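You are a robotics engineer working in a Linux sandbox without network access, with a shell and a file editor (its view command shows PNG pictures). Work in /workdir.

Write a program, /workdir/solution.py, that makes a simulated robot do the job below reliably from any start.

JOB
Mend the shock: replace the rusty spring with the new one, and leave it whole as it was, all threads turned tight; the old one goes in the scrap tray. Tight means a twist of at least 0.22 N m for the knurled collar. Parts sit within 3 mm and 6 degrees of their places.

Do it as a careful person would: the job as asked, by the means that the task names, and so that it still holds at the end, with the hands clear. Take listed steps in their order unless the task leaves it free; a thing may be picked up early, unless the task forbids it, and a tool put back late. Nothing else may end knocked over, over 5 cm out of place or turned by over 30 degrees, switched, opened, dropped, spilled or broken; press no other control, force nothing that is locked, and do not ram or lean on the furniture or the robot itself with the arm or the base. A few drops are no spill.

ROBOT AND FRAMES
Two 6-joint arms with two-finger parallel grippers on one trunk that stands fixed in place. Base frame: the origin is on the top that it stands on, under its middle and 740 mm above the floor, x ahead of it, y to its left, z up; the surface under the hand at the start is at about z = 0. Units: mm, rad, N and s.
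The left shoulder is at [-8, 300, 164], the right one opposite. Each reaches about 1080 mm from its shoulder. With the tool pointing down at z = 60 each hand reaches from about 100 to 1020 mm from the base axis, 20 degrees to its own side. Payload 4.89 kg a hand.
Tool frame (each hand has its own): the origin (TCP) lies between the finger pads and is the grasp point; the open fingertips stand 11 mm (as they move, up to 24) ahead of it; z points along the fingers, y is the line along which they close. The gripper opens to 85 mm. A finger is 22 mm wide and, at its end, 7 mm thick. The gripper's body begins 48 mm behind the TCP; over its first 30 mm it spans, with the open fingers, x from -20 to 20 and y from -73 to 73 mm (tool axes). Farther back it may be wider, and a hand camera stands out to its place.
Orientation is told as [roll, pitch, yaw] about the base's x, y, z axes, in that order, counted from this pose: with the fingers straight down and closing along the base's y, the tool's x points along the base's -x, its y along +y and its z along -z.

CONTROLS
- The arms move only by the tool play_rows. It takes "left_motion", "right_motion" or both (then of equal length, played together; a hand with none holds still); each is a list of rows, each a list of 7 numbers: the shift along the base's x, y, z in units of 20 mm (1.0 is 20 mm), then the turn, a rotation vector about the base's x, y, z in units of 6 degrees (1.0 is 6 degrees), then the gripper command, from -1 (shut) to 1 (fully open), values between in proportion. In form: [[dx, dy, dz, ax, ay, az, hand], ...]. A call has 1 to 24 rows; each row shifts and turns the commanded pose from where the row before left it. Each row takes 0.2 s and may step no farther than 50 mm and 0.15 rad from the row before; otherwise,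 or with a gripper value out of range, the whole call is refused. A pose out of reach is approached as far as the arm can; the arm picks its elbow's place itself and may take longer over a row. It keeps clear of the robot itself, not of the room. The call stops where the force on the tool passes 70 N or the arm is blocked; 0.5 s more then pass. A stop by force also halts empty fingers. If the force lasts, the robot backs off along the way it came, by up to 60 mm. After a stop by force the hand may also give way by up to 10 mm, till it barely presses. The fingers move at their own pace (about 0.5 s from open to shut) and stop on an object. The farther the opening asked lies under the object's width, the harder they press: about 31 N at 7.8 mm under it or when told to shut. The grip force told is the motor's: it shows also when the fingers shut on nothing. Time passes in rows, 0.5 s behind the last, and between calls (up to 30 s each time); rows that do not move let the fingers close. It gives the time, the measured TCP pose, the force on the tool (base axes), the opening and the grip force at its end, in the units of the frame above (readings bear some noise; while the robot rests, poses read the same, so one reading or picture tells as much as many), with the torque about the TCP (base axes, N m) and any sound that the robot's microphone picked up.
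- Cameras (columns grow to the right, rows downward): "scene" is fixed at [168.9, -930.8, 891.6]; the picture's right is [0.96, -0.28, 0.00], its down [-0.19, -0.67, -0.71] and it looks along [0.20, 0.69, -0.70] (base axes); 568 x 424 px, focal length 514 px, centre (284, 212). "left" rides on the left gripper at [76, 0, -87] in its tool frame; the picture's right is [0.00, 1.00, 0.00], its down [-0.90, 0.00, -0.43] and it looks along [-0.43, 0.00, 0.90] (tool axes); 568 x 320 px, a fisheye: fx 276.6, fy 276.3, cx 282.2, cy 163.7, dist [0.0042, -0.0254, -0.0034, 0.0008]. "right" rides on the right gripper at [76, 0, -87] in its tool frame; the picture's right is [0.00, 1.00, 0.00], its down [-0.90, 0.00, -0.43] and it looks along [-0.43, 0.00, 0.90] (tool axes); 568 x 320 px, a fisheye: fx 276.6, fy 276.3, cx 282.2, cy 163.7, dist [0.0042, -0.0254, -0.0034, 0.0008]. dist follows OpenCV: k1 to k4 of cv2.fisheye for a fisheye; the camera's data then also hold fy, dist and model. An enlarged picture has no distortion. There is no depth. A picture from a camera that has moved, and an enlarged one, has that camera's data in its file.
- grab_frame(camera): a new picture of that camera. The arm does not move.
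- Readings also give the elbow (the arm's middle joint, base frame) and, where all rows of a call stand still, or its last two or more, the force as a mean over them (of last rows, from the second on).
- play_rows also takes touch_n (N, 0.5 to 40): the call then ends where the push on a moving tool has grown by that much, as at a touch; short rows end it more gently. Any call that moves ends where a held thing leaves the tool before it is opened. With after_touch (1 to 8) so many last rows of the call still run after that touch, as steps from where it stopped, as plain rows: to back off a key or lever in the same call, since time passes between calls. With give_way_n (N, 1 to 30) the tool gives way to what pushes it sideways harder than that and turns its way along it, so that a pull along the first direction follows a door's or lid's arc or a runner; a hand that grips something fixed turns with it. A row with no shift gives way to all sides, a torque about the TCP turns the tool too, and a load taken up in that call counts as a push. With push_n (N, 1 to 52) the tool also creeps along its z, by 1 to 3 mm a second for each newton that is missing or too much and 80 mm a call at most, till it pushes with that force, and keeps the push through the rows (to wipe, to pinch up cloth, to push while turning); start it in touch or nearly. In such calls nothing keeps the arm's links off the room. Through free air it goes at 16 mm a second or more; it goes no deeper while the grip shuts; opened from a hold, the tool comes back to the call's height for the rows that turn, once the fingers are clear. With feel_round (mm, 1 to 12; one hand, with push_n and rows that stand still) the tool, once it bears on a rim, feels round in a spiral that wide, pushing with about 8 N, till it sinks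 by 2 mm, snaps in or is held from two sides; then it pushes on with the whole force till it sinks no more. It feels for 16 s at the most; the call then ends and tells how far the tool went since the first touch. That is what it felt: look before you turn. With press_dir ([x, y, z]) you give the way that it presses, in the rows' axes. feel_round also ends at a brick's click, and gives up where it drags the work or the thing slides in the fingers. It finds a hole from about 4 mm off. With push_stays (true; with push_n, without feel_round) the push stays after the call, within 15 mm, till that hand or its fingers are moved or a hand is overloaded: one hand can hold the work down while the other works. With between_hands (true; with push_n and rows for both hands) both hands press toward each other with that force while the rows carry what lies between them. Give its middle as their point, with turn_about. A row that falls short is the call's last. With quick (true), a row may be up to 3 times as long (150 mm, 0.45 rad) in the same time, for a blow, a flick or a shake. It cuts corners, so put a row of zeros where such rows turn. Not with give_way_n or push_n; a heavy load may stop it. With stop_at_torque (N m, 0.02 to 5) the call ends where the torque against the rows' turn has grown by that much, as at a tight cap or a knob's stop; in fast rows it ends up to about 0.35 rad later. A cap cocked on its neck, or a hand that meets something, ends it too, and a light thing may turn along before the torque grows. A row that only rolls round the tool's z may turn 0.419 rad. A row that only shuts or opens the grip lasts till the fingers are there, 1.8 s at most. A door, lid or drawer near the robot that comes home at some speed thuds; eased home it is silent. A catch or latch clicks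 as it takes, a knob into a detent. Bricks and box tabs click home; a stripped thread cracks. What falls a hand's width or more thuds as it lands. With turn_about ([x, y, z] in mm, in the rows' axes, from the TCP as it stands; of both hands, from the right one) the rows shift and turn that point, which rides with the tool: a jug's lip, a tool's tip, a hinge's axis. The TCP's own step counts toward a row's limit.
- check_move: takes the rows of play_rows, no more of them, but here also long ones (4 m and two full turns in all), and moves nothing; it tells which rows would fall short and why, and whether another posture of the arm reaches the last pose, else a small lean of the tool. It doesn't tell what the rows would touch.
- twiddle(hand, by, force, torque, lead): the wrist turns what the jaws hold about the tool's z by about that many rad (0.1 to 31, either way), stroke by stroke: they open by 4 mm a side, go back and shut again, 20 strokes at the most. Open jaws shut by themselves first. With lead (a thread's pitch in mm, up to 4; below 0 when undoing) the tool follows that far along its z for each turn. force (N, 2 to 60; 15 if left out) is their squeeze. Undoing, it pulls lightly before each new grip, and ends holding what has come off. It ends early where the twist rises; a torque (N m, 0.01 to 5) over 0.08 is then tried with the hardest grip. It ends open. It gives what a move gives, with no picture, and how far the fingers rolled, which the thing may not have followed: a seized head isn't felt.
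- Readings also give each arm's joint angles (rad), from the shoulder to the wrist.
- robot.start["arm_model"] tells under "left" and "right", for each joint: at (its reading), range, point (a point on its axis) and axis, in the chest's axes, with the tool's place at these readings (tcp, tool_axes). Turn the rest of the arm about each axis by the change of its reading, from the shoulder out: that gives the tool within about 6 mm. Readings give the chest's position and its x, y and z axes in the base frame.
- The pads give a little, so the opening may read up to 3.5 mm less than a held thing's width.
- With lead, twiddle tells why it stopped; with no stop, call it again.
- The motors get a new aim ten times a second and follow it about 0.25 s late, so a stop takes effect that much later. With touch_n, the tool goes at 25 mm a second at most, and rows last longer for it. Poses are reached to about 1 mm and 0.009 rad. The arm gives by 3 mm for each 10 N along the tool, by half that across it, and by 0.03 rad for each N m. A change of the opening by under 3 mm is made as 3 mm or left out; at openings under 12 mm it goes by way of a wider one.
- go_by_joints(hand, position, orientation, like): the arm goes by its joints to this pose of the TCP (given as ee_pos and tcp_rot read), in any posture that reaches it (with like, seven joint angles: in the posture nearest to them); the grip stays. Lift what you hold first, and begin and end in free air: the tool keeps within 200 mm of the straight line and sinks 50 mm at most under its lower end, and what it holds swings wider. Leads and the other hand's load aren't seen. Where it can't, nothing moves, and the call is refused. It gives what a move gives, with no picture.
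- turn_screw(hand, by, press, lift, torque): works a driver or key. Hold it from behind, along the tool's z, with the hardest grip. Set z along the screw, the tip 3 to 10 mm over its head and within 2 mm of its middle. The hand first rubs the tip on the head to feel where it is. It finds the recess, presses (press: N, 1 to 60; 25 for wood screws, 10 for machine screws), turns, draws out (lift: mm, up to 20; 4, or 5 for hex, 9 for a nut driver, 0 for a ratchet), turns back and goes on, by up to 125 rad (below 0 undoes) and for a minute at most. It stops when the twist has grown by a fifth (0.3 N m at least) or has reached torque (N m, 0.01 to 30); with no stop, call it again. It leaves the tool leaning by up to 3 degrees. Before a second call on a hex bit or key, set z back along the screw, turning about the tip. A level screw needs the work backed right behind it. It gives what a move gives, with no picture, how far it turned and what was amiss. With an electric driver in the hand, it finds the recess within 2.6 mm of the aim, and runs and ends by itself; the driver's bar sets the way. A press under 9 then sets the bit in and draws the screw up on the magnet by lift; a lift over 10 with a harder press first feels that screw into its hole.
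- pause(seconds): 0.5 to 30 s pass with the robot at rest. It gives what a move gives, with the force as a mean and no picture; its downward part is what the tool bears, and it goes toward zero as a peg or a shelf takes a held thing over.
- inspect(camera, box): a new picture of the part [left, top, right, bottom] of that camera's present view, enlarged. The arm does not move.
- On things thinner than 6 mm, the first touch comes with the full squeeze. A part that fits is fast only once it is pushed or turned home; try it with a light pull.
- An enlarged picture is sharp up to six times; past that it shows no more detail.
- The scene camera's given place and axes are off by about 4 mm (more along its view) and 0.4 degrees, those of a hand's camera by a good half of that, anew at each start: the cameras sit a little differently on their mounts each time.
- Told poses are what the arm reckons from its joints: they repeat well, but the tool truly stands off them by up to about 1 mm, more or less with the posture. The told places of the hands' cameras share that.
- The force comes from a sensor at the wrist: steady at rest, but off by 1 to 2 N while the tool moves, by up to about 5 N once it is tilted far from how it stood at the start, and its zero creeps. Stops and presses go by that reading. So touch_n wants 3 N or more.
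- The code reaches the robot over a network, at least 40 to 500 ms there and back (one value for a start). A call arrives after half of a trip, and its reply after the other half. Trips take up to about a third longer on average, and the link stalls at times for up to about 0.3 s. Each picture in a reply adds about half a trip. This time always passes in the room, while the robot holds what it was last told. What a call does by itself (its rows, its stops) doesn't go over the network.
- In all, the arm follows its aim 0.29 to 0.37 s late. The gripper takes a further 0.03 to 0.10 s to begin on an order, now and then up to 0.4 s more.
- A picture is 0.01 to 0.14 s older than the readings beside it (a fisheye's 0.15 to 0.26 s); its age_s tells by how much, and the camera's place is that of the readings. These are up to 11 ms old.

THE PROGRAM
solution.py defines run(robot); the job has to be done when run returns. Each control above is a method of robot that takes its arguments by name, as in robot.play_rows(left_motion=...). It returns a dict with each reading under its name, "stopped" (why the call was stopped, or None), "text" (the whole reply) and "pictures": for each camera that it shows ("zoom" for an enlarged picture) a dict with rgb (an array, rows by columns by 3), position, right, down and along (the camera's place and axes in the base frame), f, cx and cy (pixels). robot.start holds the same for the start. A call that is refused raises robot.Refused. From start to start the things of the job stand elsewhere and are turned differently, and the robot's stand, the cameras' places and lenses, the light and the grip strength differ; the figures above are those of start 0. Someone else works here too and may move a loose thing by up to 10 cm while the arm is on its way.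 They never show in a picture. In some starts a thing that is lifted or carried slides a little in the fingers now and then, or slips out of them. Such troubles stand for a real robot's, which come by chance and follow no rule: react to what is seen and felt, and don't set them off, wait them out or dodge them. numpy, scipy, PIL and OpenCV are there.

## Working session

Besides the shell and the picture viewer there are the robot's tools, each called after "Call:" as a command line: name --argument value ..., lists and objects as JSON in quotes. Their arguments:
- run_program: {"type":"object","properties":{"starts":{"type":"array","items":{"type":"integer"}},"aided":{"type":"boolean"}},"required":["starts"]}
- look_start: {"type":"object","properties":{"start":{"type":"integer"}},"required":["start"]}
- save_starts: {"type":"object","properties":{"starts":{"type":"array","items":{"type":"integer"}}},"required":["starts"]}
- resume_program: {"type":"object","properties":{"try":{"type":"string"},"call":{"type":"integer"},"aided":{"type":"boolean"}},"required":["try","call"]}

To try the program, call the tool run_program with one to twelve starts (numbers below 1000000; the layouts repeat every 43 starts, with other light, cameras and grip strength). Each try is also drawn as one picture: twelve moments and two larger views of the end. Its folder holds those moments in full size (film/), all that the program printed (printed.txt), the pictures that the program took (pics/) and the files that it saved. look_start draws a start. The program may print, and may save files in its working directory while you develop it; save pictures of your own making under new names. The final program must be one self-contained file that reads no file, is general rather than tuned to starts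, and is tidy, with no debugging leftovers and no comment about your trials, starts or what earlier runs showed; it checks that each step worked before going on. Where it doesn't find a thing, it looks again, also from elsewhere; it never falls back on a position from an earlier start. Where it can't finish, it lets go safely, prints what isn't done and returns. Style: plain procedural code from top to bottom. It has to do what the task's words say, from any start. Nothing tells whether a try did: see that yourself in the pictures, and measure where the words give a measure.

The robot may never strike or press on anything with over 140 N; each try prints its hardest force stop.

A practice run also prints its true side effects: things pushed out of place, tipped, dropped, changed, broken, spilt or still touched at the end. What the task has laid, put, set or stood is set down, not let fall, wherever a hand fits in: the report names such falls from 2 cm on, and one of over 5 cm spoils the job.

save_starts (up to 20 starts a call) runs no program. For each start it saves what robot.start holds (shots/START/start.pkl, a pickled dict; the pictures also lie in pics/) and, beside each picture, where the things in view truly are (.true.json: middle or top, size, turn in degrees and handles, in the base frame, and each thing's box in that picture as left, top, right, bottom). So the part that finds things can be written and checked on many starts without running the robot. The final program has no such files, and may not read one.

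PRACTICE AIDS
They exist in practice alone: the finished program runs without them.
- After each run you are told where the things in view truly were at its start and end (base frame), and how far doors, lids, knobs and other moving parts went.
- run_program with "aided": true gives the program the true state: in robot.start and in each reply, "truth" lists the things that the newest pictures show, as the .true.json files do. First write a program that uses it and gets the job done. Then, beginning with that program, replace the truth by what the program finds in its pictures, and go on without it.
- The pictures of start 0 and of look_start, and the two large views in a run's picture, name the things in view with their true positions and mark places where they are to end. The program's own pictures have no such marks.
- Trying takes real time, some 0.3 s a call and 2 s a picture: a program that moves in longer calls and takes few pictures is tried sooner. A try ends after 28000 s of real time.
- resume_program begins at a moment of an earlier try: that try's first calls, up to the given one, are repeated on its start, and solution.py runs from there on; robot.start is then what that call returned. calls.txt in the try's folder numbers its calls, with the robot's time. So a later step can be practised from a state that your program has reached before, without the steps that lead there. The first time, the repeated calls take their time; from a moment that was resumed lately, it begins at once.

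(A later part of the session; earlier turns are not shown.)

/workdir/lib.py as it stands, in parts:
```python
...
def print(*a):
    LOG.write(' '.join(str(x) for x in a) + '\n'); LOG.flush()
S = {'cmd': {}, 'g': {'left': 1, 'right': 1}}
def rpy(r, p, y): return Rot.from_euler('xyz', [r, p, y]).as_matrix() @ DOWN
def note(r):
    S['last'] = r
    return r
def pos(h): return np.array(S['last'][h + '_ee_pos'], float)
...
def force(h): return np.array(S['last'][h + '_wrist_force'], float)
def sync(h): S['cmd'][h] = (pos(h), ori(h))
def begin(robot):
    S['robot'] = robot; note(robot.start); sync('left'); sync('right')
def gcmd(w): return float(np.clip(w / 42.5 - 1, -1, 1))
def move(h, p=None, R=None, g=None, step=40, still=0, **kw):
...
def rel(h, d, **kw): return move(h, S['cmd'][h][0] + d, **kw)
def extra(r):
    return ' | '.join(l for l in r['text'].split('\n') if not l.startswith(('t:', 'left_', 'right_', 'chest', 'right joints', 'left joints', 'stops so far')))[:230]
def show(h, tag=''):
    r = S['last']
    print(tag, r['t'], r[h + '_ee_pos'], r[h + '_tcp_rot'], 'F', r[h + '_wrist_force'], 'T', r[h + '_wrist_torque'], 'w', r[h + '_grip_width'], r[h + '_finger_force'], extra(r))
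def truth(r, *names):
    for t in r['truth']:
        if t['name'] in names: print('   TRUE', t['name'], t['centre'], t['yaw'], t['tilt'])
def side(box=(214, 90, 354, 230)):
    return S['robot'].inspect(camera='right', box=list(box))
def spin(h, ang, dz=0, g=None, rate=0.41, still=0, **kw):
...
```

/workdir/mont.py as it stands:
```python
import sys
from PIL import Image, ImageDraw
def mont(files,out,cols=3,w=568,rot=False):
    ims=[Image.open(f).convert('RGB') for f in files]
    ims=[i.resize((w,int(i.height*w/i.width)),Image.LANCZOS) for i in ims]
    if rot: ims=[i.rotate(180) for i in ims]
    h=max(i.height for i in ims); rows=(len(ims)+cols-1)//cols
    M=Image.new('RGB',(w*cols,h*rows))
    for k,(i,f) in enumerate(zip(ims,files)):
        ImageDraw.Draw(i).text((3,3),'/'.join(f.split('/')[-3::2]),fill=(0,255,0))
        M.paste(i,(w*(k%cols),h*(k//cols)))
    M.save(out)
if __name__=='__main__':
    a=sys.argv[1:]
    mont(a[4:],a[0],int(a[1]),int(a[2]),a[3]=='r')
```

```bash
cd /workdir; cut -c1-150 $(find runs/008* -name log.txt) | grep -v ^shut
```

```text
back 51.8 [349.7, 49.5, 182.3] [0.0, 0.001, 2.96] F [-0.6, 0.0, 0.4] T [-0.02, -0.1, 0.01] w 62.5 0.0 
tw 57.4 [350.0, 50.0, 183.7] [0.0, 0.0, 2.077] F [-0.3, 0.3, -0.1] T [-0.23, 0.12, -0.06] w 50.0 28.5 
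pull 58.7 [350.0, 50.0, 183.7] [0.0, 0.0, 2.077] F [-0.2, 0.2, -5.6] T [-0.07, -0.05, 0.01] w 50.0 28.6 
   TRUE knurled collar [350.0, 50.0, 167.0] -140.0 0
tw 70.3 [350.0, 49.9, 184.8] [0.0, 0.004, 2.078] F [-0.1, 0.2, 0.5] T [-0.05, -0.05, -0.05] w 50.7 28.7 
pull 71.6 [350.0, 49.9, 184.8] [0.0, 0.004, 2.078] F [0.0, -0.2, -6.1] T [-0.04, -0.09, -0.03] w 50.7 28.4 
   TRUE knurled collar [350.0, 50.0, 169.0] 169.0 0
tw 83.0 [350.1, 49.9, 186.5] [0.0, 0.0, 2.077] F [-0.1, 0.3, 0.0] T [-0.05, -0.05, -0.05] w 48.5 28.7 
pull 84.3 [350.1, 49.9, 186.6] [0.0, 0.0, 2.077] F [0.2, 0.0, -6.5] T [-0.06, -0.06, -0.05] w 48.5 28.3 
   TRUE knurled collar [350.0, 50.0, 170.0] 119.0 0
tw 95.6 [350.0, 49.8, 187.9] [0.002, 0.0, 2.073] F [-0.4, 0.0, 0.7] T [-0.03, -0.09, -0.05] w 50.7 29.1 
pull 97.0 [350.0, 49.8, 187.9] [0.002, 0.0, 2.075] F [0.0, -0.3, -6.0] T [-0.02, -0.09, -0.04] w 50.7 28.6 
   TRUE knurled collar [350.0, 50.0, 171.0] 68.0 0
tw 108.2 [349.9, 50.1, 189.2] [-0.002, 0.003, 2.079] F [-0.5, -0.1, -0.1] T [0.0, -0.06, -0.07] w 49.6 28.8 
pull 109.6 [349.9, 50.1, 189.2] [-0.002, 0.003, 2.08] F [0.0, -0.7, -6.2] T [0.04, -0.08, -0.05] w 49.6 28.2 
   TRUE knurled collar [350.0, 50.0, 172.0] 16.0 0
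tw 120.8 [349.8, 49.9, 190.5] [0.005, 0.004, 2.072] F [-0.1, -0.5, 0.0] T [0.03, -0.02, -0.05] w 50.3 28.1 
pull 122.2 [349.8, 49.9, 190.5] [0.004, 0.004, 2.072] F [0.0, -0.4, -3.7] T [0.0, -0.06, -0.03] w 50.3 29.0 
   TRUE knurled collar [350.0, 50.0, 174.0] -34.0 0
tw 135.4 [350.2, 49.8, 192.0] [0.0, 0.001, 2.075] F [-0.2, 0.3, 0.3] T [-0.05, -0.06, -0.06] w 50.7 29.1 
pull 136.8 [350.2, 49.8, 192.0] [0.0, 0.001, 2.077] F [0.0, -0.3, -6.5] T [-0.03, -0.06, -0.06] w 50.7 28.6 
   TRUE knurled collar [350.0, 50.0, 175.0] -85.0 0
tw 148.0 [350.1, 49.8, 193.6] [0.003, 0.002, 2.075] F [-0.4, 0.2, -0.1] T [-0.06, -0.06, -0.03] w 48.5 29.0 
pull 149.4 [350.2, 49.7, 195.4] [0.003, 0.002, 2.075] F [-0.1, 0.2, -1.0] T [-0.07, -0.02, -0.03] w 48.5 28.7 
   TRUE knurled collar [350.0, 50.0, 178.0] -133.0 0
lift 151.3 [349.9, 49.8, 206.0] [0.003, 0.002, 2.075] F [-0.3, 0.0, -0.8] T [-0.01, -0.05, -0.04] w 48.5 28.7 
lift 153.1 [349.7, 50.2, 255.8] [0.003, 0.002, 2.075] F [-0.5, 0.4, -0.4] T [-0.07, -0.09, -0.05] w 48.5 29.1 
   TRUE knurled collar [350.0, 50.0, 238.0] -133.0 0
```

```bash
cd /workdir; tail -3 runs/008_start2/calls.txt; cat > e1.py <<'E'
def run(robot):
    begin(robot); h='left'; S['g'][h]=-1
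    move(h,[350,50,270]); spin(h,-2.075)
    move(h,[350,190,270],rpy(0,0,0)); move(h,[350,190,30]); move(h,[350,190,15],step=1,touch_n=3); show(h,'collar down')
    move(h,g=gcmd(62)); rel(h,[0,0,40]); r=robot.inspect(camera='left',box=[200,110,368,278]); truth(r,'knurled collar')
    move(h,[350,190,270]); move(h,[350,50,270]); robot.inspect(camera='left',box=[224,110,344,230])
    move(h,[350,50,175]); move(h,g=-1); show(h,'washer')
    side((234,170,334,270))
    rel(h,[0,0,30],step=5); show(h,'lift'); move(h,[350,50,270])
    move(h,[430,190,270]); move(h,[430,190,30]); move(h,[430,190,15],step=1,touch_n=3); show(h,'washer down')
    move(h,g=gcmd(62)); rel(h,[0,0,40]); r=robot.inspect(camera='left',box=[200,110,368,278]); truth(r,'nylon washer')
    move(h,[430,190,270]); move(h,[350,50,270]); move(h,[350,50,166]); move(h,[350,50,150],step=1,touch_n=3); show(h,'palm')
    move(h,[350,50,161]); move(h,g=-1); show(h,'spring')
    side((234,170,334,270))
    for i in range(4):
        rel(h,[0,0,45],step=9); show(h,'lift')
    r=robot.inspect(camera='left',box=[200,130,368,298]); truth(r,'rusty spring')
    robot.inspect(camera='right',box=[194,110,374,290])
    move(h,[430,330,341]); move(h,[430,330,120]); move(h,[430,330,100],step=1,touch_n=3); show(h,'old down')
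    move(h,g=gcmd(70)); rel(h,[0,0,60]); r=robot.inspect(camera='left',box=[200,110,368,278]); truth(r,'rusty spring')
    move('right',[350,-250,300]); move('right',[200,-450,350],rpy(0,0,1.571))
    move(h,[430,330,300]); move(h,[371,-132,300]); move(h,[371,-132,160]);  r=robot.inspect(camera='left',box=[200,110,368,278])
    move(h,[371,-132,105.5]); move(h,g=-1); show(h,'new')
    move(h,[371,-132,330]); r=robot.inspect(camera='left',box=[200,130,368,298]); truth(r,'new spring'); show(h)
    move(h,[350,50,330]);  r=robot.inspect(camera='left',box=[200,130,368,298]); truth(r,'new spring'); show(h)
    move('right',[350,-250,330],rpy(0,0,1.571))
    move('right',[350,-160,170],rpy(0,-0.9,1.571))
    robot.inspect(camera='right',box=[194,140,374,320])
    r=move(h,[350,50,170],step=4,touch_n=4); show(h,'on')
    r=move(h,[350,50,156],step=1,touch_n=4); show(h,'on')
    r=robot.inspect(camera='right',box=[194,110,374,290]); truth(r,'new spring')
E
cat lib.py e1.py > solution.py
```

```text
85 153.1 s play_rows
86 153.2 s inspect
87 153.3 s inspect
```

Call:
resume_program --try "008_start2" --call 85 --aided true

```text
start 2: the program ran to its end; ended at 245 s after 60 calls; force stops 0; side effects: shock spring is still touched; picture: runs/009_start2/film.png
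truly, at the start (base frame, mm): new spring middle [371.0, -132.0, 48.0], turned 128.0 degrees; nylon washer middle [350.0, 50.0, 155.0], turned -90.0 degrees; knurled collar middle [350.0, 50.0, 166.0], turned -90.0 degrees; eye bush middle [350.0, 61.0, 195.0], turned 90.0 degrees; eye bush middle [350.0, 39.0, 195.0], turned 90.0 degrees; rusty spring middle [350.0, 50.0, 104.0], turned -90.0 degrees; shock scrap top [430.0, 330.0, 4.0], turned -90.0 degrees; leaflet middle [721.0, -206.0, 133.0], turned -74.0 degrees; scrap tray middle [430.0, 330.0, 18.0], turned -90.0 degrees; wooden mallet middle [790.0, 550.0, 30.0], turned -82.0 degrees
truly, at the end (base frame, mm): new spring middle [349.0, 50.0, 104.0], turned 128.0 degrees; nylon washer middle [431.0, 190.0, 5.0], turned -90.0 degrees; knurled collar middle [351.0, 190.0, 6.0], turned 108.0 degrees; eye bush middle [258.0, 183.0, 10.0], turned 90.0 degrees; eye bush middle [259.0, 252.0, 10.0], turned -90.0 degrees; rusty spring middle [429.0, 330.0, 52.0], turned -90.0 degrees; scrap tray middle [430.0, 330.0, 18.0], turned -90.0 degrees; leaflet middle [721.0, -206.0, 133.0], turned -74.0 degrees
```

```bash
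cd /workdir; cut -c1-150 $(find runs/009* -name log.txt); P=runs/009_start2/pics; python3 mont.py pics/b.png 4 400 r $P/*zoom.png
```

```text
collar down 161.9 [350.7, 189.9, 23.7] [-0.003, 0.003, 0.005] F [-0.1, -0.3, 0.6] T [0.03, -0.08, -0.03] w 48.5 29.0 stopped in row 9 (left hand): the
   TRUE knurled collar [351.0, 190.0, 6.0] 108.0 0
washer 171.1 [349.5, 50.1, 175.4] [-0.004, 0.003, 0.005] F [-0.5, 0.1, 0.4] T [-0.05, -0.08, -0.01] w 50.0 29.0 
lift 173.2 [350.0, 50.0, 205.4] [-0.004, 0.003, 0.005] F [-0.7, 0.2, -0.3] T [-0.03, -0.11, -0.02] w 50.0 28.6 
washer down 180.4 [430.3, 190.1, 24.2] [-0.004, 0.003, 0.005] F [-0.2, 0.1, 0.6] T [-0.04, -0.05, -0.02] w 50.0 28.9 stopped in row 9 (left hand): the
   TRUE nylon washer [431.0, 190.0, 5.0] -90.0 0
palm 190.6 [349.1, 50.0, 157.9] [-0.004, 0.003, 0.005] F [0.0, 0.1, 1.2] T [-0.04, 0.0, -0.02] w 62.2 0.0 stopped in row 11 (left hand): the force on 
spring 193.4 [350.4, 50.0, 161.0] [-0.006, 0.002, 0.005] F [-0.5, 0.5, -0.1] T [-0.08, -0.05, -0.02] w 48.8 28.4 
lift 195.2 [349.8, 50.2, 206.0] [-0.004, 0.002, 0.005] F [-0.3, 0.3, -2.9] T [-0.07, -0.08, -0.02] w 48.8 28.6 
lift 197.0 [349.9, 49.9, 250.8] [-0.004, 0.002, 0.005] F [0.0, 0.2, -2.9] T [-0.06, -0.01, -0.03] w 48.8 28.5 
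lift 198.8 [350.2, 50.2, 295.5] [-0.004, 0.003, 0.005] F [-0.6, 0.2, -2.9] T [-0.03, -0.08, -0.04] w 48.8 28.9 
lift 200.6 [350.0, 50.2, 340.5] [-0.004, 0.003, 0.005] F [-0.1, 0.2, -2.6] T [-0.05, -0.02, -0.03] w 48.8 28.5 
   TRUE rusty spring [350.0, 50.0, 283.0] -90.0 0
old down 208.5 [430.1, 330.2, 109.1] [-0.004, 0.003, 0.005] F [-0.2, 0.3, -1.9] T [-0.06, -0.03, 0.0] w 48.8 28.6 stopped in row 13 (left hand): the f
   TRUE rusty spring [429.0, 330.0, 52.0] -90.0 0
new 224.1 [371.1, -132.1, 106.0] [-0.004, 0.004, 0.005] F [-0.2, 0.8, 0.0] T [-0.12, -0.02, -0.02] w 48.8 28.3 
   TRUE new spring [371.0, -132.0, 271.0] 128.0 0
 226.1 [371.3, -132.3, 329.8] [-0.004, 0.004, 0.005] F [-0.2, 0.2, -2.6] T [-0.04, -0.04, -0.02] w 48.8 28.6 
   TRUE new spring [349.0, 50.0, 271.0] 128.0 0
 227.9 [350.0, 49.9, 329.5] [-0.004, 0.004, 0.005] F [-0.4, 0.1, -2.4] T [-0.03, -0.08, -0.03] w 48.8 28.7 
on 242.1 [350.4, 49.7, 169.9] [-0.004, 0.004, 0.005] F [-0.4, 0.1, -2.3] T [-0.06, -0.08, -0.03] w 48.8 28.7 
on 245.1 [350.0, 49.7, 162.1] [-0.004, 0.004, 0.005] F [-0.2, 0.0, -1.9] T [-0.05, -0.07, -0.02] w 48.8 28.6 stopped in row 12 (left hand): the force 
   TRUE new spring [349.0, 50.0, 104.0] 128.0 0
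```

View /workdir/pics/b.png

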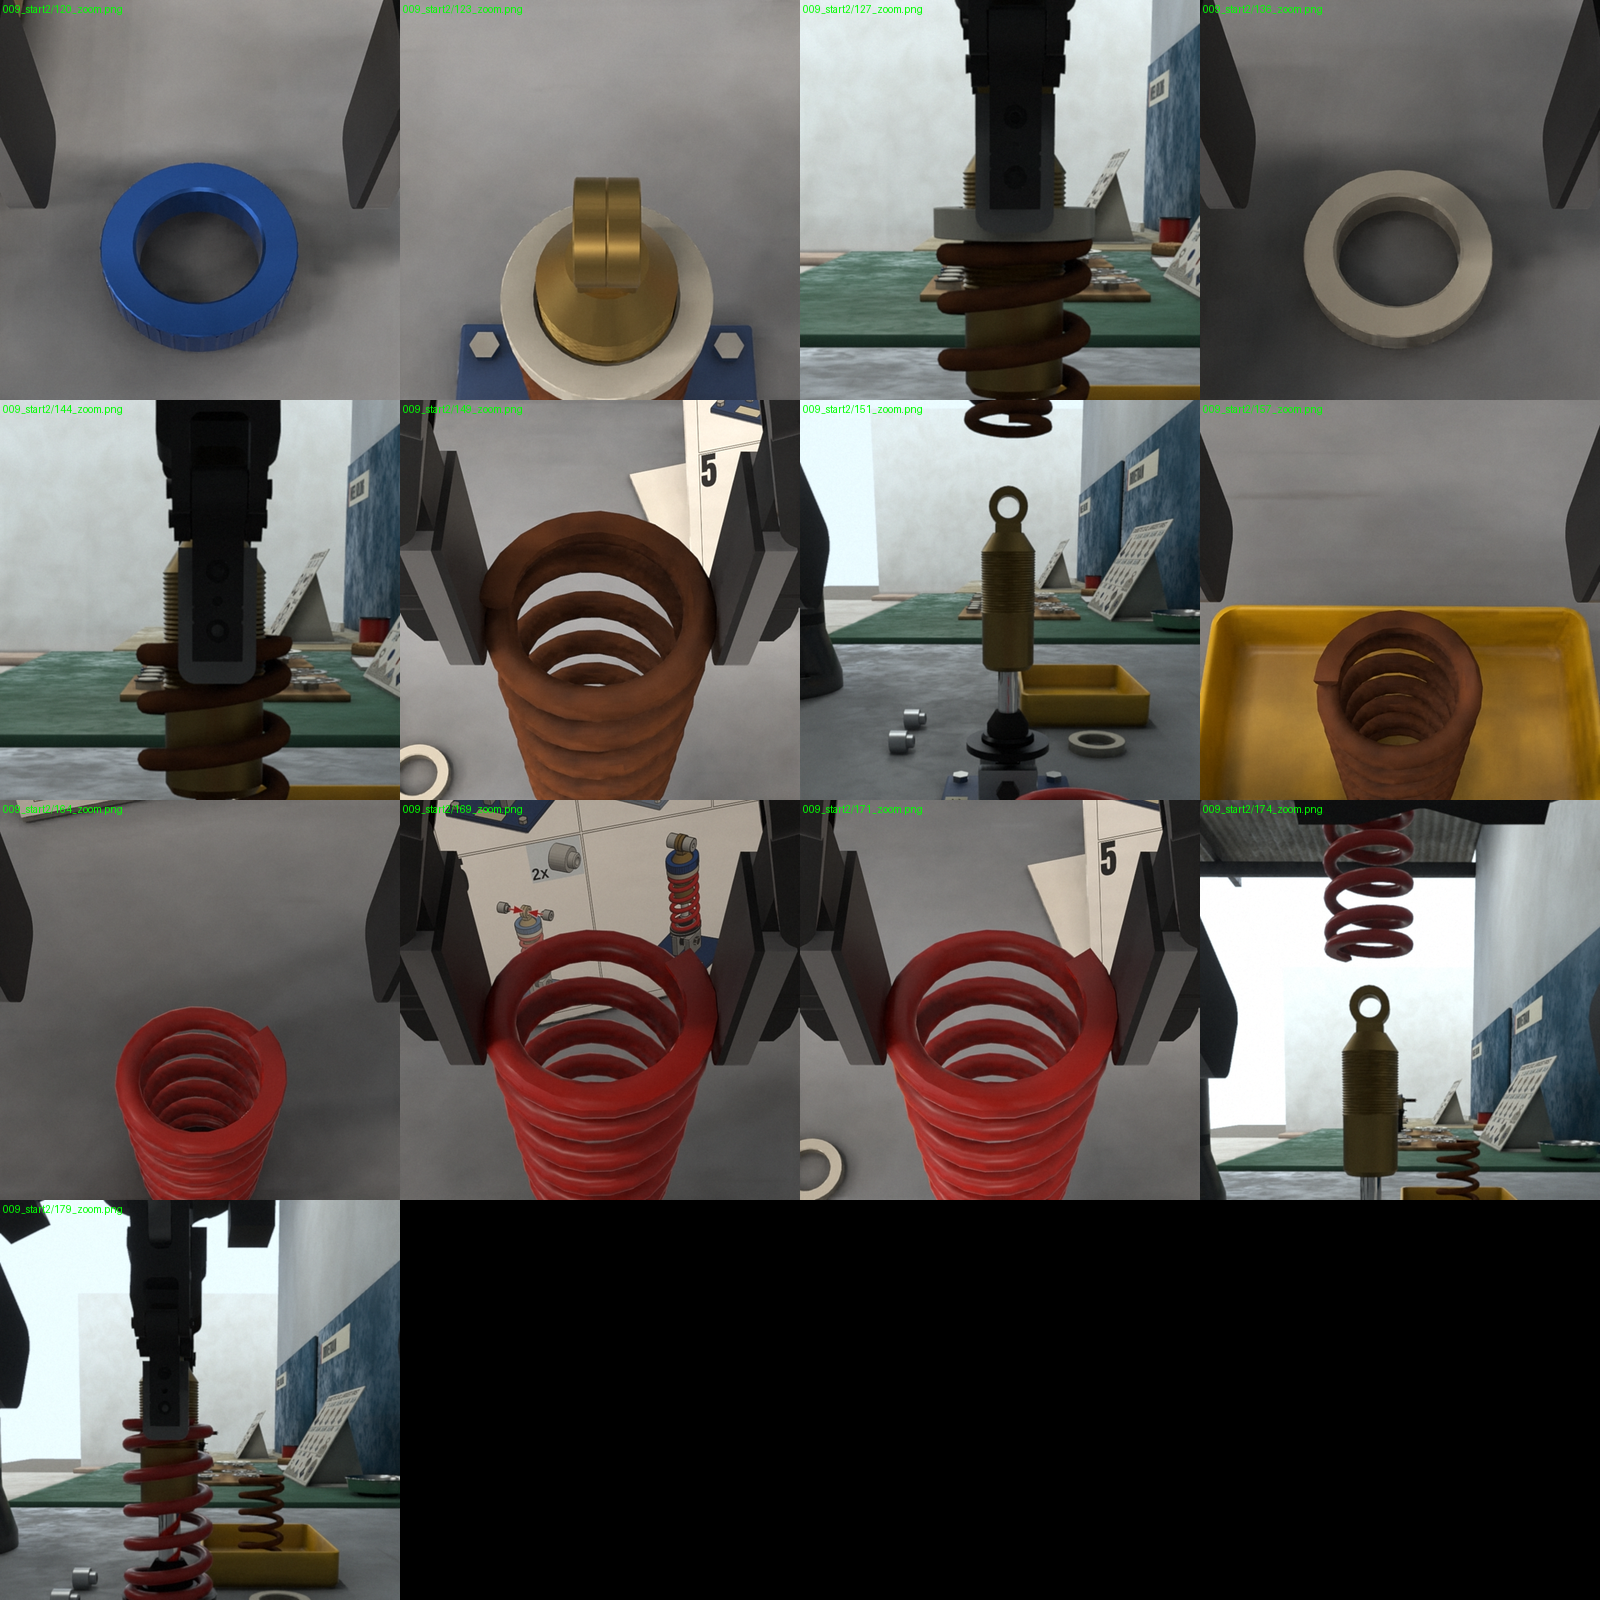

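```bash
cd /workdir; tail -2 runs/009_start2/calls.txt; cat > e1.py <<'E'
def run(robot):
    begin(robot); h='left'; S['g'][h]=-1
    move(h,g=gcmd(62)); move(h,[350,50,250],rpy(0,0,0)); 
    move(h,[430.5,190,250]); move(h,[430.5,190,24]); move(h,g=-1); show(h,'washer')
    move(h,[430.5,190,250]); move(h,[350,50,250]); move(h,[350,50,215])
    move(h,[350,50,180],step=2,touch_n=3); show(h,'on'); move(h,[350,50,170],step=1,touch_n=3); show(h,'on')
    move(h,g=gcmd(62)); move(h,[350,50,250]); r=side((234,170,334,270)); truth(r,'nylon washer','new spring')
    move(h,[351,190,250]); move(h,[351,190,23.5]); move(h,g=-1); show(h,'collar')
    move(h,[351,190,250]); move(h,[350,50,250])
    q=S['last'][h+'_joint angles'][6]
    spin(h,2.7-q); 
    move(h,[350,50,215]); move(h,[350,50,198],step=2,touch_n=3); show(h,'on'); move(h,[350,50,180],step=1,touch_n=3); show(h,'on')
    r=side((234,170,334,270)); truth(r,'knurled collar')
    rel(h,[0,0,-1.5]); show(h,'press')
    for i in range(10):
        r=spin(h,-5.4,-5.4/6.283*1.5,rate=0.3,stop_at_torque=0.12); show(h,'tw'); stop=r['stopped']
        r=side((234,170,334,270)); truth(r,'knurled collar')
        if stop: break
        if i<2:
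            rel(h,[0,0,3.5],still=2); show(h,'pull'); rel(h,[0,0,-3.5])
        if i==0: rel(h,[0,0,1.5])
        move(h,g=gcmd(62))
        spin(h,5.4)
        move(h,g=-1); 
    for i in range(10):
        r=spin(h,-0.05,0,still=2); show(h,'tight')
    r=side((234,170,334,270)); truth(r,'knurled collar','nylon washer','new spring')
E
cat lib.py e1.py > solution.py
```

```text
144 245.1 s play_rows
145 245.1 s inspect
```

Call:
resume_program --try "009_start2" --call 144 --aided true

```text
start 2: the program ran to its end; ended at 378 s after 72 calls; force stops 0; side effects: shock seat is still touched; shock collar is still touched; picture: runs/010_start2/film.png
truly, at the start (base frame, mm): new spring middle [371.0, -132.0, 48.0], turned 128.0 degrees; nylon washer middle [350.0, 50.0, 155.0], turned -90.0 degrees; knurled collar middle [350.0, 50.0, 166.0], turned -90.0 degrees; eye bush middle [350.0, 61.0, 195.0], turned 90.0 degrees; eye bush middle [350.0, 39.0, 195.0], turned 90.0 degrees; rusty spring middle [350.0, 50.0, 104.0], turned -90.0 degrees; shock scrap top [430.0, 330.0, 4.0], turned -90.0 degrees; leaflet middle [721.0, -206.0, 133.0], turned -74.0 degrees; scrap tray middle [430.0, 330.0, 18.0], turned -90.0 degrees; wooden mallet middle [790.0, 550.0, 30.0], turned -82.0 degrees
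truly, at the end (base frame, mm): new spring middle [349.0, 50.0, 104.0], turned 125.0 degrees; nylon washer middle [349.0, 50.0, 156.0], turned -110.0 degrees; knurled collar middle [350.0, 50.0, 166.0], turned -138.0 degrees; eye bush middle [258.0, 183.0, 10.0], turned 90.0 degrees; eye bush middle [259.0, 252.0, 10.0], turned -90.0 degrees; rusty spring middle [429.0, 330.0, 52.0], turned -90.0 degrees; shock scrap top [430.0, 330.0, 4.0], turned -90.0 degrees; scrap tray middle [430.0, 330.0, 18.0], turned -90.0 degrees; leaflet middle [721.0, -206.0, 133.0], turned -74.0 degrees
```

```bash
cd /workdir; cut -c1-190 $(find runs/010* -name log.txt); tail -2 runs/010_start2/calls.txt
```

```text
washer 253.2 [430.9, 190.1, 23.6] [0.003, 0.0, -0.003] F [-0.2, 0.4, 0.6] T [-0.08, -0.03, -0.01] w 50.0 28.7 
on 262.3 [350.5, 50.1, 180.8] [0.003, 0.0, -0.003] F [-0.1, 0.3, 0.0] T [-0.07, -0.03, -0.02] w 50.0 28.3 
on 264.8 [350.5, 50.2, 174.9] [0.003, 0.0, -0.003] F [-0.1, 0.3, 0.8] T [-0.07, -0.03, -0.01] w 50.0 28.7 stopped in row 9 (left hand): the force on the tool changed by as much as was asked;
   TRUE new spring [349.0, 50.0, 104.0] 128.0 0
   TRUE nylon washer [350.0, 50.0, 156.0] -90.0 0
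collar 272.8 [350.8, 190.1, 23.3] [0.003, 0.0, -0.003] F [-0.4, 0.3, 0.1] T [-0.05, -0.08, -0.02] w 48.5 28.5 
on 281.8 [349.7, 49.9, 198.0] [-0.002, -0.004, 2.084] F [-0.1, 0.2, 0.3] T [-0.06, -0.01, -0.01] w 48.5 28.3 
on 283.8 [349.9, 50.0, 192.6] [0.0, -0.004, 2.084] F [0.1, 0.6, 0.7] T [-0.11, 0.03, -0.01] w 48.5 28.6 stopped in row 7 (left hand): the force on the tool changed by as much as was asked; t
   TRUE knurled collar [350.0, 50.0, 175.0] -132.0 0
press 284.9 [349.9, 50.0, 192.6] [0.0, -0.004, 2.084] F [-0.4, 0.8, 3.2] T [-0.09, 0.02, -0.01] w 48.5 28.1 
tw 289.4 [349.6, 50.1, 191.2] [0.0, -0.002, 2.971] F [-0.7, 0.9, 5.5] T [-0.02, -0.05, 0.02] w 48.5 28.3 
   TRUE knurled collar [350.0, 50.0, 174.0] -82.0 0
pull 290.9 [349.6, 50.1, 191.2] [0.0, -0.002, 2.969] F [0.5, -0.2, -5.6] T [-0.09, -0.07, 0.01] w 48.5 28.7 
tw 305.6 [349.7, 49.8, 190.1] [-0.002, -0.004, 2.97] F [0.0, 0.4, 3.1] T [-0.07, 0.0, 0.01] w 50.7 28.5 
   TRUE knurled collar [350.0, 50.0, 172.0] -31.0 0
pull 307.1 [349.7, 49.9, 190.1] [0.0, -0.002, 2.969] F [0.6, 0.0, -5.9] T [-0.13, 0.0, -0.04] w 50.7 28.3 
tw 319.3 [349.7, 49.9, 187.6] [-0.003, -0.004, 2.963] F [-0.5, 1.1, 3.1] T [-0.2, -0.15, 0.02] w 48.5 26.0 
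   TRUE knurled collar [350.0, 50.0, 171.0] 26.0 0
tw 330.6 [349.6, 50.0, 185.3] [0.0, -0.003, 2.974] F [-0.1, 0.7, 0.2] T [-0.09, 0.0, 0.01] w 50.7 28.5 
   TRUE knurled collar [350.0, 50.0, 170.0] 77.0 0
tw 341.9 [349.9, 49.8, 183.8] [-0.004, 0.0, 2.967] F [-0.6, 0.7, 3.5] T [-0.08, -0.04, -0.01] w 48.5 25.3 
   TRUE knurled collar [350.0, 50.0, 169.0] 134.0 0
tw 353.2 [350.1, 49.9, 181.6] [-0.002, -0.005, 2.972] F [-0.1, 0.5, 0.6] T [-0.06, 0.01, 0.01] w 50.7 28.1 
   TRUE knurled collar [350.0, 50.0, 167.0] -175.0 0
tw 364.6 [350.1, 49.8, 180.7] [0.0, -0.002, 3.03] F [-0.5, 0.5, 1.4] T [0.16, -0.2, -0.08] w 48.5 25.5 stopped in row 19 (left hand): the torque grew by the amount asked; the commanded pose 
   TRUE knurled collar [350.0, 50.0, 166.0] -114.0 0
tight 366.1 [350.1, 49.8, 180.7] [0.0, -0.001, 2.986] F [-0.5, -0.9, 0.3] T [0.11, -0.11, -0.08] w 48.5 25.6 
tight 367.5 [350.1, 49.8, 180.6] [0.0, -0.002, 2.937] F [0.3, 0.5, 0.4] T [-0.26, 0.11, 0.02] w 48.5 25.3 
tight 368.9 [350.1, 49.8, 180.7] [0.0, -0.002, 2.889] F [0.6, -0.3, 0.2] T [-0.23, 0.18, -0.02] w 48.5 25.2 
tight 370.3 [350.1, 49.8, 180.7] [0.002, -0.004, 2.838] F [-1.0, -0.2, 0.5] T [0.14, -0.17, -0.13] w 48.5 25.6 
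tight 371.6 [350.1, 49.8, 180.7] [0.002, -0.004, 2.793] F [-1.0, 0.2, 0.6] T [0.1, -0.25, -0.06] w 48.5 25.8 
tight 373.0 [350.1, 49.8, 180.7] [0.003, -0.004, 2.744] F [-0.9, 0.6, 1.2] T [0.14, -0.27, 0.02] w 48.5 25.2 
tight 374.4 [350.1, 49.8, 180.7] [0.003, -0.004, 2.693] F [-1.0, 0.2, 1.2] T [0.23, -0.26, -0.04] w 48.5 25.7 
tight 375.8 [350.1, 49.8, 180.7] [0.003, -0.003, 2.644] F [0.2, 0.8, 0.2] T [-0.29, 0.1, 0.25] w 48.5 25.8 
tight 377.1 [350.1, 49.8, 180.6] [0.0, -0.004, 2.609] F [3.0, 6.6, 0.5] T [-0.26, 0.09, 0.25] w 48.5 25.6 
tight 378.1 [350.1, 49.8, 180.6] [0.0, -0.004, 2.608] F [2.9, 7.0, 0.6] T [-0.28, 0.1, 0.2] w 48.5 24.9 left hand out of reach, approached as far as the arm can: row 1 (row 1: joint 6 at its
   TRUE new spring [349.0, 50.0, 104.0] 125.0 0
   TRUE nylon washer [349.0, 50.0, 156.0] -110.0 0
   TRUE knurled collar [350.0, 50.0, 166.0] -138.0 0
215 378.1 s play_rows
216 378.2 s inspect
```

```bash
cd /workdir; grep -n "284.9\|283.8" runs/010_start2/calls.txt; cat > e1.py <<'E'
def run(robot):
    begin(robot); h='left'; S['g'][h]=-1
    z=192.6
    rel(h,[0,0,-1.5]); show(h,'press')
    for i in range(10):
        a=5.4 if i<6 else 4.6
        r=spin(h,-a,-a/6.283*1.5,rate=0.41,still=2); show(h,'tw'); z-=a/6.283*1.5
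        move(h,g=gcmd(62)); show(h,'  open %.1f'%S['cmd'][h][0][2])
        spin(h,a if i<6 else 3); show(h,'  back')
        d=np.array([350,50,z])-pos(h)
        if np.abs(d).max()>0.8: sync(h); rel(h,d); show(h,'  fix')
        move(h,g=-1); show(h,'  shut')
        if i==6: break
    r=side((234,170,334,270)); truth(r,'knurled collar')
    for i in range(40):
        r=spin(h,-0.06,0,still=3); show(h,'tight')
        if S['last'][h+'_wrist_torque'][2]>0.45: break
    r=side((234,170,334,270)); truth(r,'knurled collar','nylon washer','new spring')
E
cat lib.py e1.py > solution.py
```

```text
166:166 283.8 s play_rows
168:168 284.9 s play_rows
```

Call:
resume_program --try "010_start2" --call 166 --aided true

```text
start 2: the program ran to its end; ended at 393 s after 54 calls; force stops 0; side effects: shock collar is still touched; picture: runs/011_start2/film.png
truly, at the start (base frame, mm): new spring middle [371.0, -132.0, 48.0], turned 128.0 degrees; nylon washer middle [350.0, 50.0, 155.0], turned -90.0 degrees; knurled collar middle [350.0, 50.0, 166.0], turned -90.0 degrees; eye bush middle [350.0, 61.0, 195.0], turned 90.0 degrees; eye bush middle [350.0, 39.0, 195.0], turned 90.0 degrees; rusty spring middle [350.0, 50.0, 104.0], turned -90.0 degrees; shock scrap top [430.0, 330.0, 4.0], turned -90.0 degrees; leaflet middle [721.0, -206.0, 133.0], turned -74.0 degrees; scrap tray middle [430.0, 330.0, 18.0], turned -90.0 degrees; wooden mallet middle [790.0, 550.0, 30.0], turned -82.0 degrees
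truly, at the end (base frame, mm): new spring middle [349.0, 50.0, 104.0], turned 127.0 degrees; nylon washer middle [350.0, 50.0, 155.0], turned -90.0 degrees; knurled collar middle [350.0, 50.0, 166.0], turned -147.0 degrees; eye bush middle [258.0, 183.0, 10.0], turned 90.0 degrees; eye bush middle [259.0, 252.0, 10.0], turned -90.0 degrees; rusty spring middle [429.0, 330.0, 52.0], turned -90.0 degrees; shock scrap top [430.0, 330.0, 4.0], turned -90.0 degrees; scrap tray middle [430.0, 330.0, 18.0], turned -90.0 degrees; leaflet middle [721.0, -206.0, 133.0], turned -74.0 degrees
```

```bash
cd /workdir; cut -c1-150 $(find runs/011* -name log.txt) | sed -E 's/\[-?0\.0[0-9]*, -?0\.0[0-9]*, (-?[0-9.]+)\] F/\1 F/; s/\[3[45][0-9.]+, [45][0-9.]+, ([0-9.]+)\]/\1/' | grep -v '  back'; tail -2 runs/011_start2/calls.txt
```

```text
press 284.8 192.5 2.084 F [-0.3, 1.0, 2.9] T [-0.11, 0.04, -0.01] w 48.5 28.7 
tw 288.7 191.3 2.967 F [0.0, 0.5, 3.2] T [-0.01, -0.03, 0.03] w 48.5 28.4 
  open 189.7 289.9 189.0 2.967 F [-0.3, 0.1, 0.4] T [-0.04, -0.08, 0.0] w 61.4 0.0 
  fix 294.4 191.7 2.077 F [-0.4, 0.5, 0.1] T [-0.1, -0.06, -0.04] w 61.4 0.0 
  shut 296.3 191.8 2.077 F [-0.5, 0.3, 0.0] T [-0.07, -0.06, -0.02] w 50.7 27.9 
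tw 300.2 190.5 2.964 F [0.2, 0.2, 0.1] T [-0.19, 0.04, -0.03] w 50.7 28.9 
  open 190.0 301.4 190.5 2.964 F [-0.2, 0.1, 0.0] T [-0.05, -0.04, -0.03] w 62.2 0.0 
  shut 306.8 190.6 2.079 F [-0.2, 0.1, 0.0] T [-0.05, -0.03, -0.04] w 49.6 28.6 
tw 310.8 189.3 2.96 F [-0.8, 0.7, 2.9] T [-0.17, -0.18, 0.01] w 48.5 26.2 
  open 188.7 312.0 188.8 2.96 F [-0.2, 0.5, 0.1] T [-0.1, -0.05, -0.02] w 62.2 0.0 
  shut 317.4 188.5 2.086 F [-0.2, 0.1, 0.5] T [-0.04, -0.05, -0.01] w 50.7 29.0 
tw 321.5 187.3 2.967 F [-0.2, 0.3, 0.4] T [-0.04, -0.04, 0.01] w 50.7 28.8 
  open 187.4 322.6 187.3 2.967 F [-0.1, 0.3, 0.4] T [-0.06, -0.04, -0.02] w 62.2 0.0 
  shut 328.1 187.2 2.082 F [-0.6, -0.1, 0.5] T [-0.02, -0.1, -0.02] w 50.0 28.7 
tw 332.1 185.9 2.965 F [-0.1, -0.1, 0.0] T [-0.09, -0.03, -0.01] w 48.5 25.6 
  open 186.2 333.2 185.9 2.965 F [-0.2, 0.2, 0.2] T [-0.06, -0.04, -0.04] w 62.2 0.1 
  shut 338.7 185.8 2.084 F [-0.3, 0.2, 0.3] T [-0.08, -0.05, -0.03] w 50.7 28.8 
tw 342.6 184.6 2.964 F [0.2, 0.3, 0.5] T [-0.27, 0.08, 0.01] w 50.7 28.6 
  open 184.9 343.8 184.6 2.964 F [-0.1, 0.2, 0.4] T [-0.07, -0.03, -0.03] w 62.2 0.0 
  shut 349.2 184.7 2.079 F [0.5, 0.7, 0.3] T [-0.2, 0.15, -0.06] w 49.6 29.0 
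tw 352.8 183.7 -2.519 F [-0.3, 1.2, 0.3] T [-0.31, -0.14, -0.02] w 48.5 25.7 
  open 183.8 354.0 183.6 -2.519 F [-0.4, 0.1, 0.2] T [-0.04, -0.07, -0.03] w 61.4 0.0 
  shut 358.3 183.9 0.483 F [-1.5, 1.2, 3.7] T [-0.12, -0.09, -0.03] w 50.0 28.5 
   TRUE knurled collar 166.0 -72.0 0
tight 360.0 183.9 0.422 F [-0.6, 0.5, 3.2] T [-0.02, -0.03, -0.01] w 50.0 28.0 
tight 361.6 183.9 0.366 F [-0.6, 0.6, 3.0] T [-0.19, -0.03, 0.0] w 50.0 28.7 
tight 363.2 183.9 0.305 F [-0.5, 1.4, 4.6] T [-0.15, 0.02, 0.01] w 50.0 29.1 
tight 364.7 183.9 0.243 F [-0.3, 0.2, 3.4] T [-0.14, -0.01, -0.03] w 50.0 28.4 
tight 366.3 183.9 0.18 F [0.2, -0.3, 2.8] T [-0.08, -0.04, -0.06] w 50.0 28.5 
tight 367.9 183.9 0.124 F [0.0, -0.4, 2.7] T [-0.11, -0.03, -0.06] w 50.0 28.7 
tight 369.4 183.8 0.061 F [-0.4, 1.3, 4.2] T [-0.23, -0.06, 0.01] w 50.0 28.7 
tight 371.0 183.8 0.003 F [-0.1, 0.3, 3.2] T [-0.17, 0.0, 0.01] w 50.0 28.5 
tight 372.6 183.8 -0.056 F [-0.2, 0.0, 2.9] T [-0.18, -0.01, -0.06] w 50.0 28.5 
tight 374.1 183.8 -0.119 F [-0.7, 0.3, 4.0] T [0.03, -0.1, -0.02] w 50.0 29.1 
tight 375.7 183.8 -0.176 F [-0.5, 0.6, 4.0] T [-0.04, -0.11, -0.01] w 50.0 28.4 
tight 377.3 183.8 -0.237 F [-0.5, 0.7, 4.5] T [-0.05, -0.06, -0.02] w 50.0 28.7 
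tight 378.8 183.8 -0.295 F [0.6, 0.2, 0.8] T [-0.25, 0.09, -0.01] w 50.0 28.6 
tight 380.4 183.8 -0.36 F [-0.1, 1.5, 1.2] T [-0.08, -0.05, 0.01] w 50.0 28.3 
tight 382.0 183.7 -0.415 F [-0.3, 1.3, 0.9] T [-0.05, 0.01, 0.03] w 50.0 28.5 
tight 383.5 183.7 -0.476 F [0.3, 0.6, 0.1] T [-0.28, 0.12, 0.08] w 50.0 27.8 
tight 385.1 183.6 -0.538 F [-1.1, 0.1, 0.9] T [0.07, -0.2, -0.06] w 50.0 29.0 
tight 386.7 183.6 -0.593 F [0.4, 0.2, 0.2] T [-0.27, 0.18, 0.2] w 50.0 27.8 
tight 388.2 183.5 -0.649 F [-0.4, -0.1, 0.4] T [0.07, -0.19, 0.03] w 50.0 27.9 
tight 389.8 183.4 -0.707 F [0.0, 0.8, 0.4] T [0.0, -0.06, 0.32] w 50.0 28.3 
tight 391.4 183.3 -0.768 F [-1.2, 0.0, 0.5] T [-0.07, -0.15, 0.2] w 50.0 27.8 
tight 393.0 183.2 -0.825 F [-0.4, 0.0, 0.7] T [0.05, -0.2, 0.53] w 50.0 28.7 
   TRUE new spring 104.0 127.0 0
   TRUE nylon washer 155.0 -90.0 0
   TRUE knurled collar 166.0 -147.0 0
219 393.0 s play_rows
220 393.0 s inspect
```

```bash
cd /workdir; cat > e1.py <<'E'
def tq(h,n=6):
    v=[]
    for i in range(n):
        r=note(S['robot'].pause(seconds=0.5)); v.append(r[h+'_wrist_torque'][2])
    print('  yaw',r[h+'_tcp_rot'][2],'z',r[h+'_ee_pos'][2],'Tz',v,round(np.mean(v),2),extra(r))
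def run(robot):
    begin(robot); h='left'; S['g'][h]=-1
    tq(h)
    move(h,g=gcmd(62)); tq(h,3)
    r=side((234,170,334,270)); truth(r,'knurled collar')
    move(h,g=-1); tq(h)
    for i in range(6):
        spin(h,0.03); tq(h,4)
    r=side((234,170,334,270)); truth(r,'knurled collar')
    for i in range(14):
        r=spin(h,-0.1); print(extra(r)); tq(h,4)
    r=side((234,170,334,270)); truth(r,'knurled collar')
E
cat lib.py e1.py > solution.py
```

```text
(no output)
```

Call:
resume_program --try "011_start2" --call 219 --aided true

```text
start 2: the program ran to its end; ended at 522 s after 120 calls; force stops 0; side effects: shock collar is still touched; picture: runs/012_start2/film.png
truly, at the start (base frame, mm): new spring middle [371.0, -132.0, 48.0], turned 128.0 degrees; nylon washer middle [350.0, 50.0, 155.0], turned -90.0 degrees; knurled collar middle [350.0, 50.0, 166.0], turned -90.0 degrees; eye bush middle [350.0, 61.0, 195.0], turned 90.0 degrees; eye bush middle [350.0, 39.0, 195.0], turned 90.0 degrees; rusty spring middle [350.0, 50.0, 104.0], turned -90.0 degrees; shock scrap top [430.0, 330.0, 4.0], turned -90.0 degrees; leaflet middle [721.0, -206.0, 133.0], turned -74.0 degrees; scrap tray middle [430.0, 330.0, 18.0], turned -90.0 degrees; wooden mallet middle [790.0, 550.0, 30.0], turned -82.0 degrees
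truly, at the end (base frame, mm): new spring middle [349.0, 50.0, 104.0], turned 127.0 degrees; nylon washer middle [350.0, 50.0, 155.0], turned -90.0 degrees; knurled collar middle [350.0, 50.0, 166.0], turned -153.0 degrees; eye bush middle [258.0, 183.0, 10.0], turned 90.0 degrees; eye bush middle [259.0, 252.0, 10.0], turned -90.0 degrees; rusty spring middle [429.0, 330.0, 52.0], turned -90.0 degrees; shock scrap top [430.0, 330.0, 4.0], turned -90.0 degrees; scrap tray middle [430.0, 330.0, 18.0], turned -90.0 degrees; leaflet middle [721.0, -206.0, 133.0], turned -74.0 degrees
```

```bash
cd /workdir; cut -c1-150 $(find runs/012* -name log.txt) | grep .
```

```text
  yaw -0.834 z 183.2 Tz [0.08, 0.33, 0.08, 0.26, -0.08, 0.32] 0.16 
  yaw -0.838 z 183.3 Tz [-0.04, -0.04, -0.05] -0.04 
   TRUE knurled collar [350.0, 50.0, 166.0] -148.0 0
  yaw -0.831 z 183.3 Tz [0.12, 0.34, 0.09, 0.21, 0.1, 0.4] 0.21 
  yaw -0.803 z 183.2 Tz [0.03, 0.2, 0.32, 0.21] 0.19 
  yaw -0.766 z 183.1 Tz [0.12, 0.41, 0.37, 0.26] 0.29 
  yaw -0.74 z 183.0 Tz [0.1, 0.14, 0.39, 0.39] 0.26 
  yaw -0.718 z 182.8 Tz [0.28, 0.3, 0.33, -0.14] 0.19 
  yaw -0.695 z 183.4 Tz [0.02, -0.12, -0.33, -0.21] -0.16 
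  yaw -0.665 z 184.1 Tz [-0.01, -0.29, -0.46, -0.14] -0.22 
   TRUE knurled collar [350.0, 50.0, 166.0] -147.0 0
  yaw -0.747 z 183.3 Tz [0.52, 0.31, 0.03, 0.33] 0.3 
  yaw -0.846 z 183.2 Tz [0.52, 0.49, 0.21, 0.14] 0.34 
  yaw -0.953 z 183.0 Tz [0.51, 0.32, 0.15, 0.05] 0.26 
  yaw -1.056 z 182.9 Tz [0.36, 0.13, 0.11, -0.14] 0.12 
  yaw -1.164 z 183.4 Tz [-0.14, -0.32, -0.26, 0.08] -0.16 
  yaw -1.267 z 184.0 Tz [-0.15, -0.3, -0.4, -0.29] -0.28 
  yaw -1.365 z 183.8 Tz [-0.36, -0.26, -0.42, -0.2] -0.31 
  yaw -1.447 z 183.5 Tz [0.45, 0.24, 0.19, 0.21] 0.27 
  yaw -1.546 z 183.3 Tz [0.51, 0.36, 0.23, 0.09] 0.3 
  yaw -1.651 z 183.2 Tz [0.21, 0.27, 0.03, 0.25] 0.19 
  yaw -1.761 z 183.0 Tz [0.06, -0.02, 0.14, -0.1] 0.02 
  yaw -1.862 z 182.8 Tz [0.05, -0.16, -0.2, -0.01] -0.08 
  yaw -1.97 z 182.8 Tz [-0.19, -0.14, -0.25, -0.44] -0.26 
  yaw -2.054 z 182.5 Tz [0.22, 0.23, 0.06, 0.04] 0.14 
   TRUE knurled collar [350.0, 50.0, 166.0] -153.0 0
```

```bash
cd /workdir; grep -n " 358.3\| 354.0" runs/011_start2/calls.txt; cat > e1.py <<'E'
def run(robot):
    begin(robot); h='left'; S['g'][h]=-1
    for t in (0.1,0.15,0.22,0.3,0.4,0.6,1.0):
        r=note(robot.twiddle(hand=h,by=2.5,force=30,torque=t,lead=1.5)); show(h,'tw%.2f'%t); sync(h)
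        r=side((234,170,334,270)); truth(r,'knurled collar','nylon washer')
        move(h,[350,50,183.5],rpy(0,0,0.48))
E
cat lib.py e1.py > solution.py
```

```text
194:194 354.0 s play_rows
196:196 358.3 s play_rows
```

Call:
resume_program --try "011_start2" --call 196 --aided true

```text
start 2: the program ran to its end; ended at 469 s after 21 calls; force stops 0; side effects: shock collar is still touched; picture: runs/013_start2/film.png
truly, at the start (base frame, mm): new spring middle [371.0, -132.0, 48.0], turned 128.0 degrees; nylon washer middle [350.0, 50.0, 155.0], turned -90.0 degrees; knurled collar middle [350.0, 50.0, 166.0], turned -90.0 degrees; eye bush middle [350.0, 61.0, 195.0], turned 90.0 degrees; eye bush middle [350.0, 39.0, 195.0], turned 90.0 degrees; rusty spring middle [350.0, 50.0, 104.0], turned -90.0 degrees; shock scrap top [430.0, 330.0, 4.0], turned -90.0 degrees; leaflet middle [721.0, -206.0, 133.0], turned -74.0 degrees; scrap tray middle [430.0, 330.0, 18.0], turned -90.0 degrees; wooden mallet middle [790.0, 550.0, 30.0], turned -82.0 degrees
truly, at the end (base frame, mm): new spring middle [349.0, 50.0, 104.0], turned 127.0 degrees; nylon washer middle [350.0, 50.0, 156.0], turned -90.0 degrees; knurled collar middle [350.0, 50.0, 166.0], turned -46.0 degrees; eye bush middle [258.0, 183.0, 10.0], turned 90.0 degrees; eye bush middle [259.0, 252.0, 10.0], turned -90.0 degrees; rusty spring middle [429.0, 330.0, 52.0], turned -90.0 degrees; shock scrap top [430.0, 330.0, 4.0], turned -90.0 degrees; scrap tray middle [430.0, 330.0, 18.0], turned -90.0 degrees; leaflet middle [721.0, -206.0, 133.0], turned -74.0 degrees
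```

```bash
cd /workdir; cut -c1-350 $(find runs/013* -name log.txt) | grep .
```

```text
tw0.10 373.3 [349.9, 49.8, 184.0] [0.0, 0.007, 0.089] F [-0.1, 0.1, 0.5] T [-0.06, -0.03, -0.04] w 74.0 0.0 fingers rolled: 0.663 | strokes: 2 | stopped: the twist at the wrist rose to the torque asked for
   TRUE nylon washer [350.0, 50.0, 156.0] -90.0 0
   TRUE knurled collar [350.0, 50.0, 166.0] -138.0 0
tw0.15 388.3 [349.9, 50.0, 184.7] [0.0, 0.002, 0.184] F [0.0, 0.3, 0.1] T [-0.06, -0.01, -0.02] w 72.9 0.1 fingers rolled: 0.122 | strokes: 2 | stopped: the twist at the wrist rose to the torque asked for
   TRUE nylon washer [350.0, 50.0, 156.0] -90.0 0
   TRUE knurled collar [350.0, 50.0, 166.0] -134.0 0
tw0.22 403.9 [350.2, 50.0, 185.2] [0.0, 0.002, 0.155] F [0.0, 0.3, 0.3] T [-0.07, -0.02, -0.04] w 72.9 0.1 fingers rolled: 0.297 | strokes: 2 | stopped: the twist at the wrist rose to the torque asked for
   TRUE nylon washer [350.0, 50.0, 156.0] -90.0 0
   TRUE knurled collar [350.0, 50.0, 166.0] -136.0 0
tw0.30 419.6 [350.4, 50.1, 186.1] [-0.002, 0.002, 0.085] F [-0.3, 0.3, 0.0] T [-0.07, -0.05, -0.03] w 72.9 0.1 fingers rolled: 0.297 | strokes: 2 | stopped: the twist at the wrist rose to the torque asked for
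   TRUE nylon washer [350.0, 50.0, 155.0] -90.0 0
   TRUE knurled collar [350.0, 50.0, 166.0] -140.0 0
tw0.40 434.7 [350.3, 49.8, 187.2] [0.002, 0.0, 0.014] F [0.2, 0.3, 0.3] T [-0.06, 0.02, -0.05] w 72.9 0.1 fingers rolled: 0.297 | strokes: 2 | stopped: the twist at the wrist rose to the torque asked for
   TRUE nylon washer [350.0, 50.0, 155.0] -90.0 0
   TRUE knurled collar [350.0, 50.0, 166.0] -144.0 0
tw0.60 452.0 [350.5, 49.8, 187.5] [-0.005, -0.002, -0.225] F [-0.4, 0.4, 0.2] T [-0.07, -0.08, -0.04] w 72.9 0.0 fingers rolled: 1.012 | strokes: 2 | stopped: the twist at the wrist rose to the torque asked for
   TRUE nylon washer [350.0, 50.0, 155.0] -90.0 0
   TRUE knurled collar [350.0, 50.0, 166.0] -152.0 0
tw1.00 464.5 [349.6, 49.2, 187.2] [0.002, -0.004, -2.018] F [0.0, 0.2, -0.1] T [-0.03, 0.0, -0.04] w 72.9 0.0 fingers rolled: 2.496 | strokes: 2
   TRUE nylon washer [350.0, 50.0, 155.0] -90.0 0
   TRUE knurled collar [350.0, 50.0, 166.0] -152.0 0
```

```bash
cd /workdir; grep -n "twiddle" runs/013_start2/calls.txt | sed -n 5p; cat > e1.py <<'E'
def run(robot):
    begin(robot); h='left'; S['g'][h]=gcmd(70)
    move(h,[350,50,260]); move(h,R=rpy(0,0,0))
    for sg,park,off in ((1,[250,183],[0,0,0]),(-1,[250,252],[1.5,0,0])):
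        move(h,park+[260],rpy(0,0,0),g=gcmd(36)); move(h,park+[27]); move(h,g=-1); show(h,'bush')
        move(h,park+[260]); 
        p=np.array([350,50+sg*19.5,212.5])+off
        move(h,p+[0,sg*12,50],rpy(0,0,-sg*np.pi/2)); move(h,p+[0,sg*12,0]); show(h,'before')
        r=robot.inspect(camera='left',box=[214,160,354,300]); truth(r,'eye bush')
        for i in range(13):
            rel(h,[0,-sg*(4 if i==0 else 1),0],still=2); show(h,'in')
            if abs(force(h)[1])>25: break
        r=robot.inspect(camera='left',box=[214,160,354,300]); truth(r,'eye bush')
        move(h,g=gcmd(36)); show(h,'open'); rel(h,[0,0,50]); r=robot.inspect(camera='left',box=[214,130,354,270]); truth(r,'eye bush')
E
cat lib.py e1.py > solution.py
```

```text
209:209 434.7 s twiddle
```

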